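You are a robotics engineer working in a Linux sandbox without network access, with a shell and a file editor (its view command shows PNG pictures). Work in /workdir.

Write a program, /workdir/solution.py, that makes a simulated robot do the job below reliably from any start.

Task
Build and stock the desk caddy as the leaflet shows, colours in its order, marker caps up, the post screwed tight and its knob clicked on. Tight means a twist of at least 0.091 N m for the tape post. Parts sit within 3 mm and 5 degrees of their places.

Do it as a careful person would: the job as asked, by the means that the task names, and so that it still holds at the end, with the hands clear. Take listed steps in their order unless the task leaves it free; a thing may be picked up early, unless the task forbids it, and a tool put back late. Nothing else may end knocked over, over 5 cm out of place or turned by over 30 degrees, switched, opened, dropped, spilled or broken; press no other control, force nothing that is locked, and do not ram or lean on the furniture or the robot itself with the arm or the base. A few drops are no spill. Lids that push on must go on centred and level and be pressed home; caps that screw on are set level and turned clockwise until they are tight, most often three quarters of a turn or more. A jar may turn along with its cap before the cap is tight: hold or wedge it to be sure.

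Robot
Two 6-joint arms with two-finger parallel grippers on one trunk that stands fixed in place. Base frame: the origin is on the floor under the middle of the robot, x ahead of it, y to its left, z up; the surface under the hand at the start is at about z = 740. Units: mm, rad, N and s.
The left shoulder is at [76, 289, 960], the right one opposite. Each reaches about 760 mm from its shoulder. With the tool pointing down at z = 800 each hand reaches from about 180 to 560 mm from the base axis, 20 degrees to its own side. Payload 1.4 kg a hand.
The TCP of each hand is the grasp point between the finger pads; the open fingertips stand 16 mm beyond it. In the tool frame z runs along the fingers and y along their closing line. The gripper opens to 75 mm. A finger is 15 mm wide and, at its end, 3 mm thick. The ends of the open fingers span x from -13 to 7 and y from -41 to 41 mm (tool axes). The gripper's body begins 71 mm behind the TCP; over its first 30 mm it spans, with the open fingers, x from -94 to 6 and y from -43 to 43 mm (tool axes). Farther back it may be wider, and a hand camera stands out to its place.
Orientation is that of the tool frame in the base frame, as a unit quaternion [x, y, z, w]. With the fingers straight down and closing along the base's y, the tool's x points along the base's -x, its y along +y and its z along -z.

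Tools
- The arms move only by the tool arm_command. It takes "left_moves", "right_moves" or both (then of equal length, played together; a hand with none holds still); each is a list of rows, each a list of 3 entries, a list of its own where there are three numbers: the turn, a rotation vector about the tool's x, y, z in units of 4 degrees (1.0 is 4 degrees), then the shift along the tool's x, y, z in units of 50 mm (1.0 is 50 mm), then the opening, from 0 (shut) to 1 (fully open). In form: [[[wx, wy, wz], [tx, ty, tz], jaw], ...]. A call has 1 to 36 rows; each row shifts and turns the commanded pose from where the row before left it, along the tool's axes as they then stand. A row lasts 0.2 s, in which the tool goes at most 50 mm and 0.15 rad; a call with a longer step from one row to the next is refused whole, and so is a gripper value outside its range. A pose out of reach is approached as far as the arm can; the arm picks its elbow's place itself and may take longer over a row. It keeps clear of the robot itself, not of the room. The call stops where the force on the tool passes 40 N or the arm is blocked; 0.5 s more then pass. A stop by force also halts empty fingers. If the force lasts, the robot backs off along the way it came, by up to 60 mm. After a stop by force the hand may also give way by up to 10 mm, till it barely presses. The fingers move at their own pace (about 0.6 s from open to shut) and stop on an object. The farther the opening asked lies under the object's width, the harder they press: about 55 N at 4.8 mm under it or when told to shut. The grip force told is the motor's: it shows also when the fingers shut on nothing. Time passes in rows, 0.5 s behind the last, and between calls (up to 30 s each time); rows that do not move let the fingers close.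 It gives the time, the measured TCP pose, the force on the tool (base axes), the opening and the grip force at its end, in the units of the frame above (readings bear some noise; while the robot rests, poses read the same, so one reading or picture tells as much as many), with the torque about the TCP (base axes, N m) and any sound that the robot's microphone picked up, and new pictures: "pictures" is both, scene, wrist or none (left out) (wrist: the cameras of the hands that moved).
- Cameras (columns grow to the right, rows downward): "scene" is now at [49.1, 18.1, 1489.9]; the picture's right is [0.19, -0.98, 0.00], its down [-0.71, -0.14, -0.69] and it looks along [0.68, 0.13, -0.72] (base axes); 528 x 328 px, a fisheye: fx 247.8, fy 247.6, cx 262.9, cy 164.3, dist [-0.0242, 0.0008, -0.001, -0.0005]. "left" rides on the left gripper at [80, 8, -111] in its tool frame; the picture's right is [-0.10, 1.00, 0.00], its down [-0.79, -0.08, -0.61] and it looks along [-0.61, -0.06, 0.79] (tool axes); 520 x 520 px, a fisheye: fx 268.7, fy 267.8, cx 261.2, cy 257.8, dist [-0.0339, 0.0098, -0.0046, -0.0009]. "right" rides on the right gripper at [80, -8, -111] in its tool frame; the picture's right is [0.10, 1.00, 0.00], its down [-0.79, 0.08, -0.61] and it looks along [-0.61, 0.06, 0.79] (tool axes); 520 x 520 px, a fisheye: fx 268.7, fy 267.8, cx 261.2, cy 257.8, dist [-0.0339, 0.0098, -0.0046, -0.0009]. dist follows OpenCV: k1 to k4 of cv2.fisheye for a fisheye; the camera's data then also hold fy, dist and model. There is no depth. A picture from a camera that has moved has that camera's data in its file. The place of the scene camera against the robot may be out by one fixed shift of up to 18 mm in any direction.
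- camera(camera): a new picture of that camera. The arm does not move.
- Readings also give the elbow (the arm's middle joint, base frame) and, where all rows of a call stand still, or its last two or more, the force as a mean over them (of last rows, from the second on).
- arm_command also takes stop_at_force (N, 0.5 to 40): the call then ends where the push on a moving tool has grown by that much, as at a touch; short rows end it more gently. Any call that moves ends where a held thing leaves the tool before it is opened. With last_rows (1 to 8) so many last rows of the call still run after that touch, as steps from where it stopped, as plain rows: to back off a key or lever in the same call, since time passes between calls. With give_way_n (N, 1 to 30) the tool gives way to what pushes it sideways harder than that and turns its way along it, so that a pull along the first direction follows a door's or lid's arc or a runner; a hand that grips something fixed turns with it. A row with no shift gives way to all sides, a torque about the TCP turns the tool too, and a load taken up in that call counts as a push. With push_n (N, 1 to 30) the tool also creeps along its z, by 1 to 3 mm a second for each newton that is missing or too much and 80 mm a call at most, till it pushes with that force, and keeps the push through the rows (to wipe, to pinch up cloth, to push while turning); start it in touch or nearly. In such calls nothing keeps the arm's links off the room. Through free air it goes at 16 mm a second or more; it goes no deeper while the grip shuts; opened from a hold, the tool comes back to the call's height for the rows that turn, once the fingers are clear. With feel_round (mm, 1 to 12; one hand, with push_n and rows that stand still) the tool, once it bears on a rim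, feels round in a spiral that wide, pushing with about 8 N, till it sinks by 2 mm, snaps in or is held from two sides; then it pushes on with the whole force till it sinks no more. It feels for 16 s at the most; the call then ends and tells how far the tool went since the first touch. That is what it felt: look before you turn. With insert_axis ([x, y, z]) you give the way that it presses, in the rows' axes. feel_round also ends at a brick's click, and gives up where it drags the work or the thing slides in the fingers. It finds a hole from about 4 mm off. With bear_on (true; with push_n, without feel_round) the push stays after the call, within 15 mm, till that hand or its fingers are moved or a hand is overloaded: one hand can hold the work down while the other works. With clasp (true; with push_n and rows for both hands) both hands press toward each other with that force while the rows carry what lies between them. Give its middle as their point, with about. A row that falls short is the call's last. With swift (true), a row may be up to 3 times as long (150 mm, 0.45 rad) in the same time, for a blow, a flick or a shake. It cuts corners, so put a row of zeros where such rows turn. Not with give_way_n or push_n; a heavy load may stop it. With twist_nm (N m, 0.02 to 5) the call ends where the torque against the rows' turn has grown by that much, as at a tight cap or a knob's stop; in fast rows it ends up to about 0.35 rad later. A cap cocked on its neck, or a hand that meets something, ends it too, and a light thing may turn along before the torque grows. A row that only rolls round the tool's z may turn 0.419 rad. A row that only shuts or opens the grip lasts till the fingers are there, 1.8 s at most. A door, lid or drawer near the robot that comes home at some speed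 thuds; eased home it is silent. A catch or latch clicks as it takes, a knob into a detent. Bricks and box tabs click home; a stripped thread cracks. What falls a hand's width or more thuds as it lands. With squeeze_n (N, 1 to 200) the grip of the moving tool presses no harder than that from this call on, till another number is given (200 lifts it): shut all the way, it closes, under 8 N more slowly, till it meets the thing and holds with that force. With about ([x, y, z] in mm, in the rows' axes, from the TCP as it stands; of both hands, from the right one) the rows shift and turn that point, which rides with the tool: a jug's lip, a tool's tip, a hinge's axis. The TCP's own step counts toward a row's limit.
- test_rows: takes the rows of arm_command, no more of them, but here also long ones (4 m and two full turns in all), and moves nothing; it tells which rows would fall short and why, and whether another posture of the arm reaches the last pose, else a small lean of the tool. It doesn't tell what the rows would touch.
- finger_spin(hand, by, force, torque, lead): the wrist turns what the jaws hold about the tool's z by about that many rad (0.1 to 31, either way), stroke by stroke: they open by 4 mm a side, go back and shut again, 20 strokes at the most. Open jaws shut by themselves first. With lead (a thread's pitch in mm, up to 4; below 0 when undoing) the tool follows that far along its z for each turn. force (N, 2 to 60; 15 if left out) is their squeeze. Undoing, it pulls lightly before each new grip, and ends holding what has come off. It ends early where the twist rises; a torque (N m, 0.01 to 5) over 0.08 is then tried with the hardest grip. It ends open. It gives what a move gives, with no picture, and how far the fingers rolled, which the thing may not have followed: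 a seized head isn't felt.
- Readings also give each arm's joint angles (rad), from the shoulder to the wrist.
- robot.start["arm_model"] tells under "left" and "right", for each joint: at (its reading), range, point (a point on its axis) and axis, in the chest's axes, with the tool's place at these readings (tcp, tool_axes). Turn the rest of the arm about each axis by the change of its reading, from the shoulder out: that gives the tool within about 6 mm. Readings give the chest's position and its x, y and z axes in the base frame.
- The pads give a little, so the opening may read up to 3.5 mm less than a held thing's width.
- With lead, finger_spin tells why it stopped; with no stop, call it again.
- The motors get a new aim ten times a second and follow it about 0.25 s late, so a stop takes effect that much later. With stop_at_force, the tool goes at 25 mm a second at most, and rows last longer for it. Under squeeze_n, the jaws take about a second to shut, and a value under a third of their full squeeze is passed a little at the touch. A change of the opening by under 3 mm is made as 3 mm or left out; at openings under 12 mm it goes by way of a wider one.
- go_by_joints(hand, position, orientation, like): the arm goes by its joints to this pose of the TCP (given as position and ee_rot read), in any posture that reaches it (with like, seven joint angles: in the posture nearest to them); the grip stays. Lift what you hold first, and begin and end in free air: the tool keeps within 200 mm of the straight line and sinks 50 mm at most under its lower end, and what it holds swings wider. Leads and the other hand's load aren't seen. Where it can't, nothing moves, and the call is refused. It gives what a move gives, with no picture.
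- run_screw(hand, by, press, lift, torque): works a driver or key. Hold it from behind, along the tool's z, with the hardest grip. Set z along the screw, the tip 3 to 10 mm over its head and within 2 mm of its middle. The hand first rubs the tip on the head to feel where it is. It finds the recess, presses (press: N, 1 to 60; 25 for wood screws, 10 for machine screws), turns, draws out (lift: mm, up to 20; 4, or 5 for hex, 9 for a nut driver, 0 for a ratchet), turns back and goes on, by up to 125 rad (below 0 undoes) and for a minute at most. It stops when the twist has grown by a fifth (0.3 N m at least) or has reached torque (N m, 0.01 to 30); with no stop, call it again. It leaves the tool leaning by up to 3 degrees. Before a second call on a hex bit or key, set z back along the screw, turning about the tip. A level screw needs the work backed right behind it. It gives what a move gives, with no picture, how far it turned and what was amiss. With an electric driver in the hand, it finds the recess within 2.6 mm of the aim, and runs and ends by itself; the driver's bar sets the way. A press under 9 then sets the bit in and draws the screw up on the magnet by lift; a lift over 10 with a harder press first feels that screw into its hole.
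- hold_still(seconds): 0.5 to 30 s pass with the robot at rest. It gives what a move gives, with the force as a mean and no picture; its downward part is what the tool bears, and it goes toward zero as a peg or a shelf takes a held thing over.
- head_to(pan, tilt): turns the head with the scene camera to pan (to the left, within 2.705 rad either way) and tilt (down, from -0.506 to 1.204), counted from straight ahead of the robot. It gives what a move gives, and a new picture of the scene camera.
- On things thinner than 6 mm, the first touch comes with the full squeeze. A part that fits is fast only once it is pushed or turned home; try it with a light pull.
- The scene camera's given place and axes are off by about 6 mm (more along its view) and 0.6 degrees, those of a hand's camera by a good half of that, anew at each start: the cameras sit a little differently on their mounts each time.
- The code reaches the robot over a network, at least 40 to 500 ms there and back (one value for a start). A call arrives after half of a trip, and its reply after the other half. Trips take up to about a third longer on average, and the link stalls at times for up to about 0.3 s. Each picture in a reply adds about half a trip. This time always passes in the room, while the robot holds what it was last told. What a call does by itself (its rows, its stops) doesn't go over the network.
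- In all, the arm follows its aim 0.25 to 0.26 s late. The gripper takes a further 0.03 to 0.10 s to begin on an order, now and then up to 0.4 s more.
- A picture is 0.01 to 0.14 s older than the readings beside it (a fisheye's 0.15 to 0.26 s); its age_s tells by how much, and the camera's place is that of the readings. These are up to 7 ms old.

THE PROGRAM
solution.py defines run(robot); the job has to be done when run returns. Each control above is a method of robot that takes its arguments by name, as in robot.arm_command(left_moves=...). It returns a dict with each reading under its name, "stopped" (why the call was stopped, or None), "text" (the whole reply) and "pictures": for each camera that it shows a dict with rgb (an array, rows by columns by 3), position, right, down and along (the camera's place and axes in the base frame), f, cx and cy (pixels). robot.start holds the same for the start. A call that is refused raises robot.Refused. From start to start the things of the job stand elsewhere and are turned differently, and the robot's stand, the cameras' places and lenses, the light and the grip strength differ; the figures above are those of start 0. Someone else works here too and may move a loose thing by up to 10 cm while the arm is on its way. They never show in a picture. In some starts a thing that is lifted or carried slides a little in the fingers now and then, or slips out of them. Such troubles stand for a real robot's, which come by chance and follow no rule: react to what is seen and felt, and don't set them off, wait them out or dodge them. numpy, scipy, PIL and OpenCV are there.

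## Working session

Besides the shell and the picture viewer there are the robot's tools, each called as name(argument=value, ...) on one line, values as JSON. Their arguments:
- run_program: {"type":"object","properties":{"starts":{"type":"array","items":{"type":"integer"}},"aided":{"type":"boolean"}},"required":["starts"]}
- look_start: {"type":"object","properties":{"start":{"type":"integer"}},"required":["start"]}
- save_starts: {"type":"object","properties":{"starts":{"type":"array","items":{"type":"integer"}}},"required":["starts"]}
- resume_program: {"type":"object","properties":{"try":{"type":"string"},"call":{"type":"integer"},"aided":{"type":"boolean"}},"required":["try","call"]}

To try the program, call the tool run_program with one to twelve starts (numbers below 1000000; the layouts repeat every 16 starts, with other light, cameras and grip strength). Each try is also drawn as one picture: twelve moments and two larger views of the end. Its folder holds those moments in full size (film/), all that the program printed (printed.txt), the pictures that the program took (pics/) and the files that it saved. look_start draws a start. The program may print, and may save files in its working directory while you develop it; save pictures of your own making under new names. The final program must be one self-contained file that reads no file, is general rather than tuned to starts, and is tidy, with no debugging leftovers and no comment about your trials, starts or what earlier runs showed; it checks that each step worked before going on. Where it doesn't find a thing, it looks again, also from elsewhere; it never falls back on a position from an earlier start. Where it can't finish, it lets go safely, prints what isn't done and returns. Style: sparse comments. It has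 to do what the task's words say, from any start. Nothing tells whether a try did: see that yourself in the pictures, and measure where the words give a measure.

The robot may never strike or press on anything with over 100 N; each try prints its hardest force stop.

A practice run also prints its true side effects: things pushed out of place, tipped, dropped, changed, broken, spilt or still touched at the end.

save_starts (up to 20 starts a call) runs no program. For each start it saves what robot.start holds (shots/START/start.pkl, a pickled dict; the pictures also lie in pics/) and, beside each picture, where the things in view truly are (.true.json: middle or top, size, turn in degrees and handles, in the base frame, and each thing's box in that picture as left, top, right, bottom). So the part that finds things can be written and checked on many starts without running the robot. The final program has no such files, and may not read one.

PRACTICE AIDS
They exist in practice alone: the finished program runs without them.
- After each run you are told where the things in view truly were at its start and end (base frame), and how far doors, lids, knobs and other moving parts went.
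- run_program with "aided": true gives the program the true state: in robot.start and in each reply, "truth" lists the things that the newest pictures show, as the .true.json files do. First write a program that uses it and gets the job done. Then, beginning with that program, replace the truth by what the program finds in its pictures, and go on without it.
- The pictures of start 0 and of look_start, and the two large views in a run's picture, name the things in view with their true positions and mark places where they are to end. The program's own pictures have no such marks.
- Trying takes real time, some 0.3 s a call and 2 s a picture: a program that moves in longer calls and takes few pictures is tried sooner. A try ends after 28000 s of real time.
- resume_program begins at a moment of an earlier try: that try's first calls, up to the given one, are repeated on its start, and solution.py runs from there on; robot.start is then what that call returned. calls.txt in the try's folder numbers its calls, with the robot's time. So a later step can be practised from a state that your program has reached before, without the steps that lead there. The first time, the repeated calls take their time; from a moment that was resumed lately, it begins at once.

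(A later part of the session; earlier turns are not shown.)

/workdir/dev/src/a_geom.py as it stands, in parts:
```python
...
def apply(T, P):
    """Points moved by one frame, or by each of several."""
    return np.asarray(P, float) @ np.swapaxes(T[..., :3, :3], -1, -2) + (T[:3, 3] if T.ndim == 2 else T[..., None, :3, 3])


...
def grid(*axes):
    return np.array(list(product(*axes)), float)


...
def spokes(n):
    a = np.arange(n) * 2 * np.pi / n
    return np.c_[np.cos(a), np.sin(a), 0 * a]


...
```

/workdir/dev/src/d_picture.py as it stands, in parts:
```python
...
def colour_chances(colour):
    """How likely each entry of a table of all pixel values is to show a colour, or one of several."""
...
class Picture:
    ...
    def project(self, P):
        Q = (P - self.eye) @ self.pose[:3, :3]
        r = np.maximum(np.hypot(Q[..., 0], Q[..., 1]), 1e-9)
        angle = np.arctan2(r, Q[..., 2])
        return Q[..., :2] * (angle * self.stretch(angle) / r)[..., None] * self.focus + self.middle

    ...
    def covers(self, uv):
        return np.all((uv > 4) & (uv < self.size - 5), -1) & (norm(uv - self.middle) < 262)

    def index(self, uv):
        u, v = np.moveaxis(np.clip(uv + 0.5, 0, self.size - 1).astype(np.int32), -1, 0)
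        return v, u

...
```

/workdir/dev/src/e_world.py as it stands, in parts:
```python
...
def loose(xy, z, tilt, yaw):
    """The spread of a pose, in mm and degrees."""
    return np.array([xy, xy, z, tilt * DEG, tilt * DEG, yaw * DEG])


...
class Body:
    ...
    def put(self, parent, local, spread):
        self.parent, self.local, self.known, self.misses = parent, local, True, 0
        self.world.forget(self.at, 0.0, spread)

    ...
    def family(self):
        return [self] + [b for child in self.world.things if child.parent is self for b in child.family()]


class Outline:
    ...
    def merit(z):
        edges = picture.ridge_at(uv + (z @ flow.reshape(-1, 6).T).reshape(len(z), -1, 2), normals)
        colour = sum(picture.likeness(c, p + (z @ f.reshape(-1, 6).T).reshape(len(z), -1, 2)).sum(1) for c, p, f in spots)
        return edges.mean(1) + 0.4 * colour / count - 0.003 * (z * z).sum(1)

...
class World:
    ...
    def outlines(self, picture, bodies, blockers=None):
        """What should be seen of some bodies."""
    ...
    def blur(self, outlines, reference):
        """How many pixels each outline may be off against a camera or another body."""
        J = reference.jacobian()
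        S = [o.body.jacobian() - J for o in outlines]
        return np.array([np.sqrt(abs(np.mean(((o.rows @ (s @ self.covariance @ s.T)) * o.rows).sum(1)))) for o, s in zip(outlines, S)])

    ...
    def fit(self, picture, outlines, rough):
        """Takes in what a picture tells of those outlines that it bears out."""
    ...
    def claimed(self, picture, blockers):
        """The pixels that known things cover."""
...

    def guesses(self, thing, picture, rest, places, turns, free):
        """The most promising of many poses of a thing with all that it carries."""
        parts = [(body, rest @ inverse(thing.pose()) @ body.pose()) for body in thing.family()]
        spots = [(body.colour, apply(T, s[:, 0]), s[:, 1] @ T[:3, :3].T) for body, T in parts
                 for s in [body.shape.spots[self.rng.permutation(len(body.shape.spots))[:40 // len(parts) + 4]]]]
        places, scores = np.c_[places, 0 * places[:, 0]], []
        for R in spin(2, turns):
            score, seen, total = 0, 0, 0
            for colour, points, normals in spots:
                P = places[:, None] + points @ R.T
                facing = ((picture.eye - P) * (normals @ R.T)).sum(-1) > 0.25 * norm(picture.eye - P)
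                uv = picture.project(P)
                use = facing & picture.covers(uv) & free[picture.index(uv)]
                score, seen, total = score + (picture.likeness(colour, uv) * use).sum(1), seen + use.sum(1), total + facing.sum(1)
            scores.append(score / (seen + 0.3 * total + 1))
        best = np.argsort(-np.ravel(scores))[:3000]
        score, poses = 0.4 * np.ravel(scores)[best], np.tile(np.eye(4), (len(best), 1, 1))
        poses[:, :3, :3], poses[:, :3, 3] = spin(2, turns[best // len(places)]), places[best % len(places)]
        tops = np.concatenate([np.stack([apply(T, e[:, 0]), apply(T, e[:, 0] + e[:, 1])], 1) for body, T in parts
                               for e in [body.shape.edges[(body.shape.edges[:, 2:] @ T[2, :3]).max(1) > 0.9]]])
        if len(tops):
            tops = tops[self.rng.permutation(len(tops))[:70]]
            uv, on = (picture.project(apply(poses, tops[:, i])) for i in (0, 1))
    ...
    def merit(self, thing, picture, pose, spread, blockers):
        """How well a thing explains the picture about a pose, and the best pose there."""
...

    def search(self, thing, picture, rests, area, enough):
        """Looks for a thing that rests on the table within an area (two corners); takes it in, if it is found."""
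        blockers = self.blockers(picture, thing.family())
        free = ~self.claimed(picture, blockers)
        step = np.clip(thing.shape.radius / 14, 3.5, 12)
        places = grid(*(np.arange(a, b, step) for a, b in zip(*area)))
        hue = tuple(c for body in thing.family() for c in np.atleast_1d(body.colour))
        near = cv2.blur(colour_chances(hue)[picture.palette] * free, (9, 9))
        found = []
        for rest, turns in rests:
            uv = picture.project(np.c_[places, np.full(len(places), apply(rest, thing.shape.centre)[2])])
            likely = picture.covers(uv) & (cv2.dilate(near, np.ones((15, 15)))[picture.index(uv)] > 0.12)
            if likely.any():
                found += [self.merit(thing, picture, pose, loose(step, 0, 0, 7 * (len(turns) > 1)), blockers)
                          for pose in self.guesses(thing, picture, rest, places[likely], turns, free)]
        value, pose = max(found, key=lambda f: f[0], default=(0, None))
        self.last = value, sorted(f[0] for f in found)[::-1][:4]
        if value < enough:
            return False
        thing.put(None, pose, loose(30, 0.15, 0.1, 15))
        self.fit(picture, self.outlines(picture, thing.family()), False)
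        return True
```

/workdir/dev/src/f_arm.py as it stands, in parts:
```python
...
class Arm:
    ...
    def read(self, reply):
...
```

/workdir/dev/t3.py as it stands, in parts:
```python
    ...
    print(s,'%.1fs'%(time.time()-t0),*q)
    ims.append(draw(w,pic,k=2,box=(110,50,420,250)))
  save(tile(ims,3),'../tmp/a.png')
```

View /workdir/tmp/a.png

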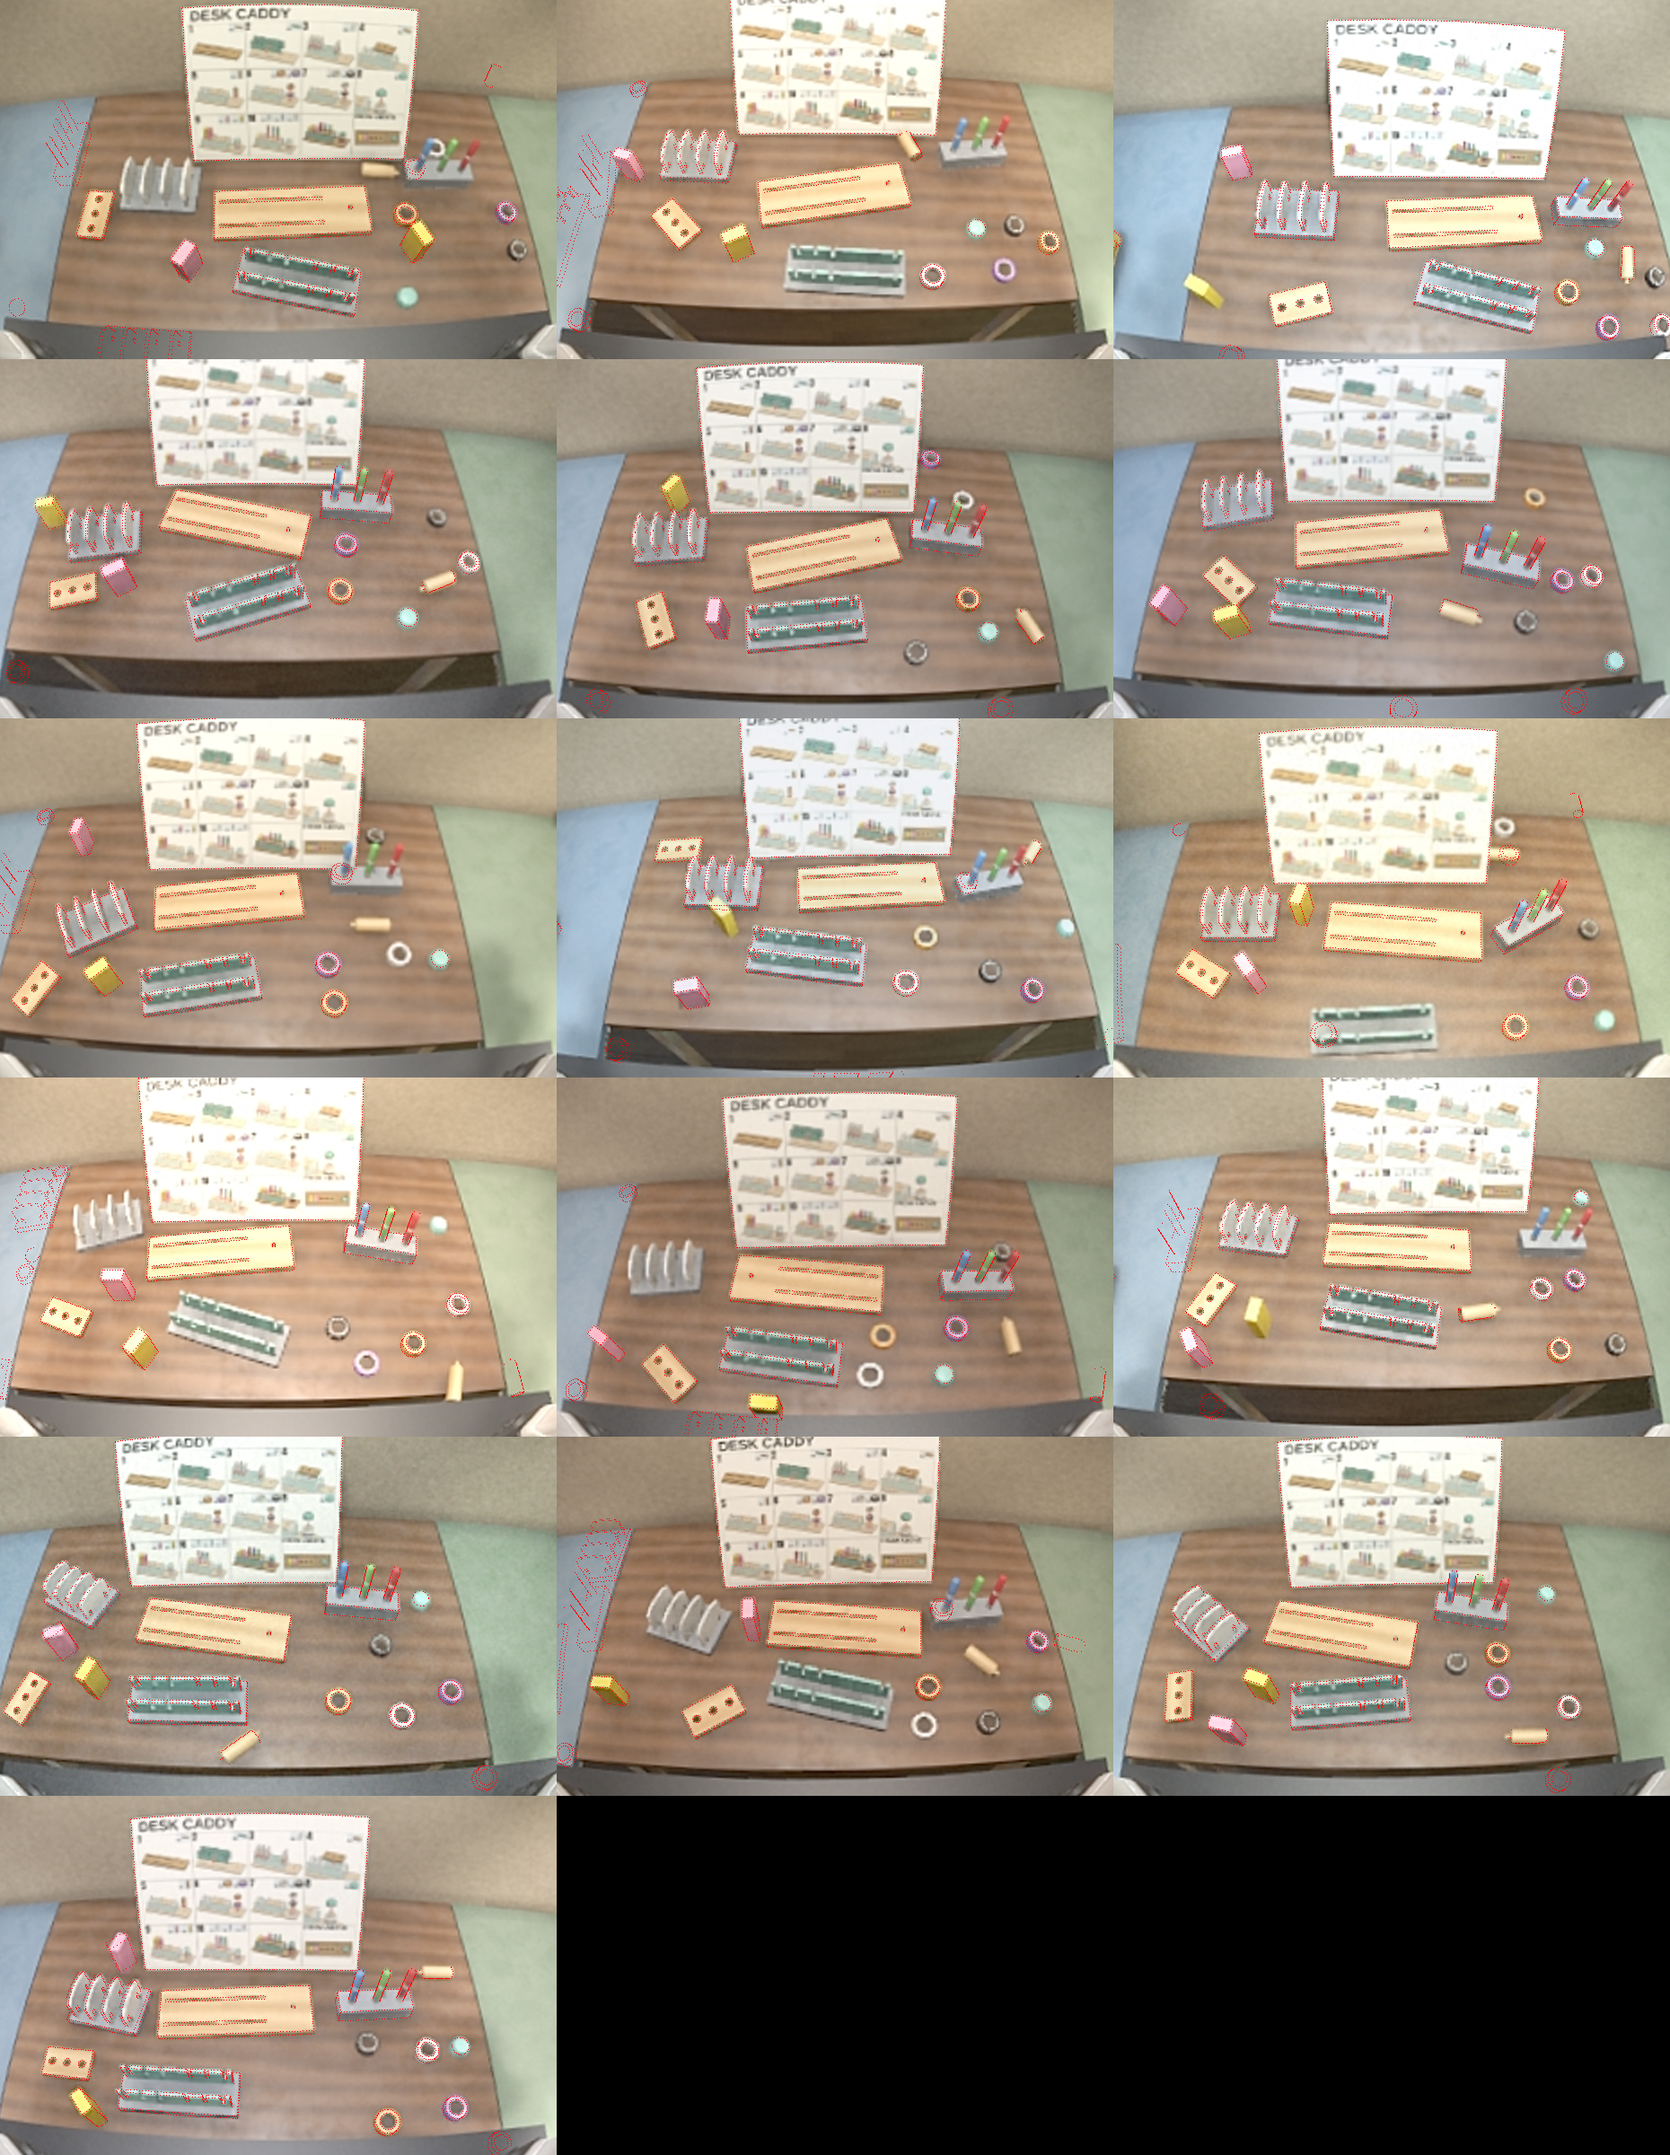

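```bash
cd /workdir/dev; python - <<'E'
p='src/e_world.py'; s=open(p).read()
a=s.index('    def search(')
new='''    def search(self, thing, picture, rests, area, enough):
        """Looks for a thing that rests on the table within an area (two corners); takes it in, if it is found."""
        blockers = self.blockers(picture, thing.family())
        free = ~self.claimed(picture, blockers)
        step = np.clip(thing.shape.radius / 12, 3.5, 12)
        places = grid(*(np.arange(a, b, step) for a, b in zip(*area)), [0])
        hue = colour_chances(tuple(c for body in thing.family() for c in np.atleast_1d(body.colour).tolist()))[picture.palette] * free
        near = cv2.dilate(cv2.blur(hue, (7, 7)), np.ones((13, 13)))

        def surroundings(places):
            ring = (places * (1, 1, 0) + TABLE * Z)[..., None, :] + (thing.shape.radius + 12) * spokes(16)
            return np.maximum(hue[picture.index(picture.project(ring))].mean(-1) - 0.1, 0)
        found = []
        for rest, turns in rests:
            uv = picture.project(places + apply(rest, thing.shape.centre)[2] * Z)
            likely = places[picture.covers(uv) & (near[picture.index(uv)] > 0.15)]
            likely = likely[surroundings(likely) < 0.2]
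            for guess in self.guesses(thing, picture, rest, likely, turns, free, 1.5 * surroundings(likely)) if len(likely) else ():
                value, pose = self.merit(thing, picture, guess, loose(step, 0, 0, 7 * (len(turns) > 1)), blockers)
                found.append((value - 0.6 * surroundings(apply(pose, thing.shape.centre)), pose))
        value, pose = max(found, key=lambda f: f[0], default=(0, None))
        self.last = value, sorted(f[0] for f in found)[::-1][:4]
        if value < enough:
            return False
        thing.put(None, pose, loose(30, 0.15, 0.1, 15))
        self.fit(picture, self.outlines(picture, thing.family()), False)
        return True
'''
s=s[:a]+new
s=s.replace("def guesses(self, thing, picture, rest, places, turns, free):","def guesses(self, thing, picture, rest, places, turns, free, doubts):")
s=s.replace("        places, scores = np.c_[places, 0 * places[:, 0]], []\n","        scores = []\n")
s=s.replace("scores.append(score / (seen + 0.3 * total + 1))","scores.append(score / (seen + 0.3 * total + 1) - doubts)")
open(p,'w').write(s)
E
sed -i 's/k=2,box=(110,50,420,250)/k=1.5,box=(110,70,430,250)/; s/tile(ims,3)/tile(ims,4)/' t3.py; ulimit -v 2500000; timeout 500 python t3.py
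```

```text
16 11.9s le 0.94 ba 0.98 lo 0.44 cr 0.69 ma 0.66 me 0.81 me 0.68 pl 0.86 kn 1.03 ro 0.76 ro 0.71 ro 0.63 ro 0.57 po 0.27
17 12.8s le 0.52 ba 0.94 lo 0.62 cr 0.65 ma 0.65 me 0.89 me 0.72 pl 0.91 kn 0.97 ro 0.93 ro 0.84 ro 0.79 ro 0.61! po 0.53
18 15.5s le 1.00 ba 1.00 lo 0.54 cr 0.78 ma 0.63 me 0.84 me 0.66 pl 0.85 kn 0.99 ro 0.86 ro 0.87 ro 0.84 ro 0.42 po 1.03
19 12.5s le 0.92 ba 0.86 lo 0.62 cr 0.71 ma 0.67 me 0.71 me 0.65 pl 0.83 kn 1.05 ro 0.91 ro 0.88 ro 0.78 ro 0.37 po 0.77
20 11.9s le 0.72 ba 0.86 lo 0.64 cr 0.71 ma 0.65 me 0.71 me 0.68 pl 0.88 kn 1.02 ro 0.82 ro 0.73 ro 0.63 ro 0.46 po 0.72
21 9.4s le 0.53 ba 0.93 lo 0.57 cr 0.73 ma 0.71 me 0.73 me 0.72 pl 0.93 kn 1.00 ro 0.84 ro 0.86 ro 0.72 ro 0.69! po 0.86
22 11.7s le 0.98 ba 0.96 lo 0.55 cr 0.76 ma 0.66 me 0.75 me 0.71 pl 0.87 kn 1.00 ro 0.93 ro 0.92 ro 0.84 ro 0.63! po 0.96
23 16.2s le 0.52 ba 0.97 lo 0.62 cr 0.67 ma 0.66 me 0.70 me 0.56 pl 0.89 kn 0.98 ro 0.95 ro 0.90 ro 0.76 ro 0.49 po 1.01
24 16.7s le 0.92 ba 0.92 lo 0.36 cr 0.73 ma 0.73 me 0.69 me 0.61 pl 0.85 kn 0.99 ro 0.80 ro 0.79 ro 0.63 ro 0.54 po 0.53
25 18.9s le 0.96 ba 0.91 lo 0.48 cr 0.68 ma 0.64 me 0.60 me 0.53 pl 0.80 kn 0.94 ro 0.88 ro 0.87 ro 0.84 ro 0.62 po 0.82
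26 9.1s le 1.01 ba 0.89 lo 0.55 cr 0.67 ma 0.71 me 0.67 me 0.86 pl 0.88 kn 1.05 ro 0.93 ro 0.92 ro 0.91 ro 0.36 po 0.78
27 17.0s le 0.49 ba 1.00 lo 0.58 cr 0.67 ma 0.70 me 0.76 me 0.58 pl 0.84 kn 0.92 ro 0.89 ro 0.85 ro 0.82 ro 0.50 po 0.81
28 14.6s le 0.84 ba 0.94 lo 0.68 cr 0.70 ma 0.71 me 0.77 me 0.64 pl 0.80 kn 0.93 ro 0.93 ro 0.92 ro 0.92 ro 0.48 po 0.75
29 9.2s le 0.89 ba 0.95 lo 0.52 cr 0.61 ma 0.64 me 0.84 me 0.68 pl 0.90 kn 0.95 ro 0.85 ro 0.83 ro 0.77 ro 0.63 po 0.77
30 14.5s le 1.02 ba 0.91 lo 0.61 cr 0.69 ma 0.62 me 0.79 me 0.72 pl 0.90 kn 0.97 ro 0.94 ro 0.83 ro 0.83 ro 0.57 po 1.02
31 11.1s le 0.95 ba 0.99 lo 0.54 cr 0.66 ma 0.69 me 0.83 me 0.71 pl 0.86 kn 0.94 ro 0.89 ro 0.87 ro 0.84 ro 0.50 po 1.01
```

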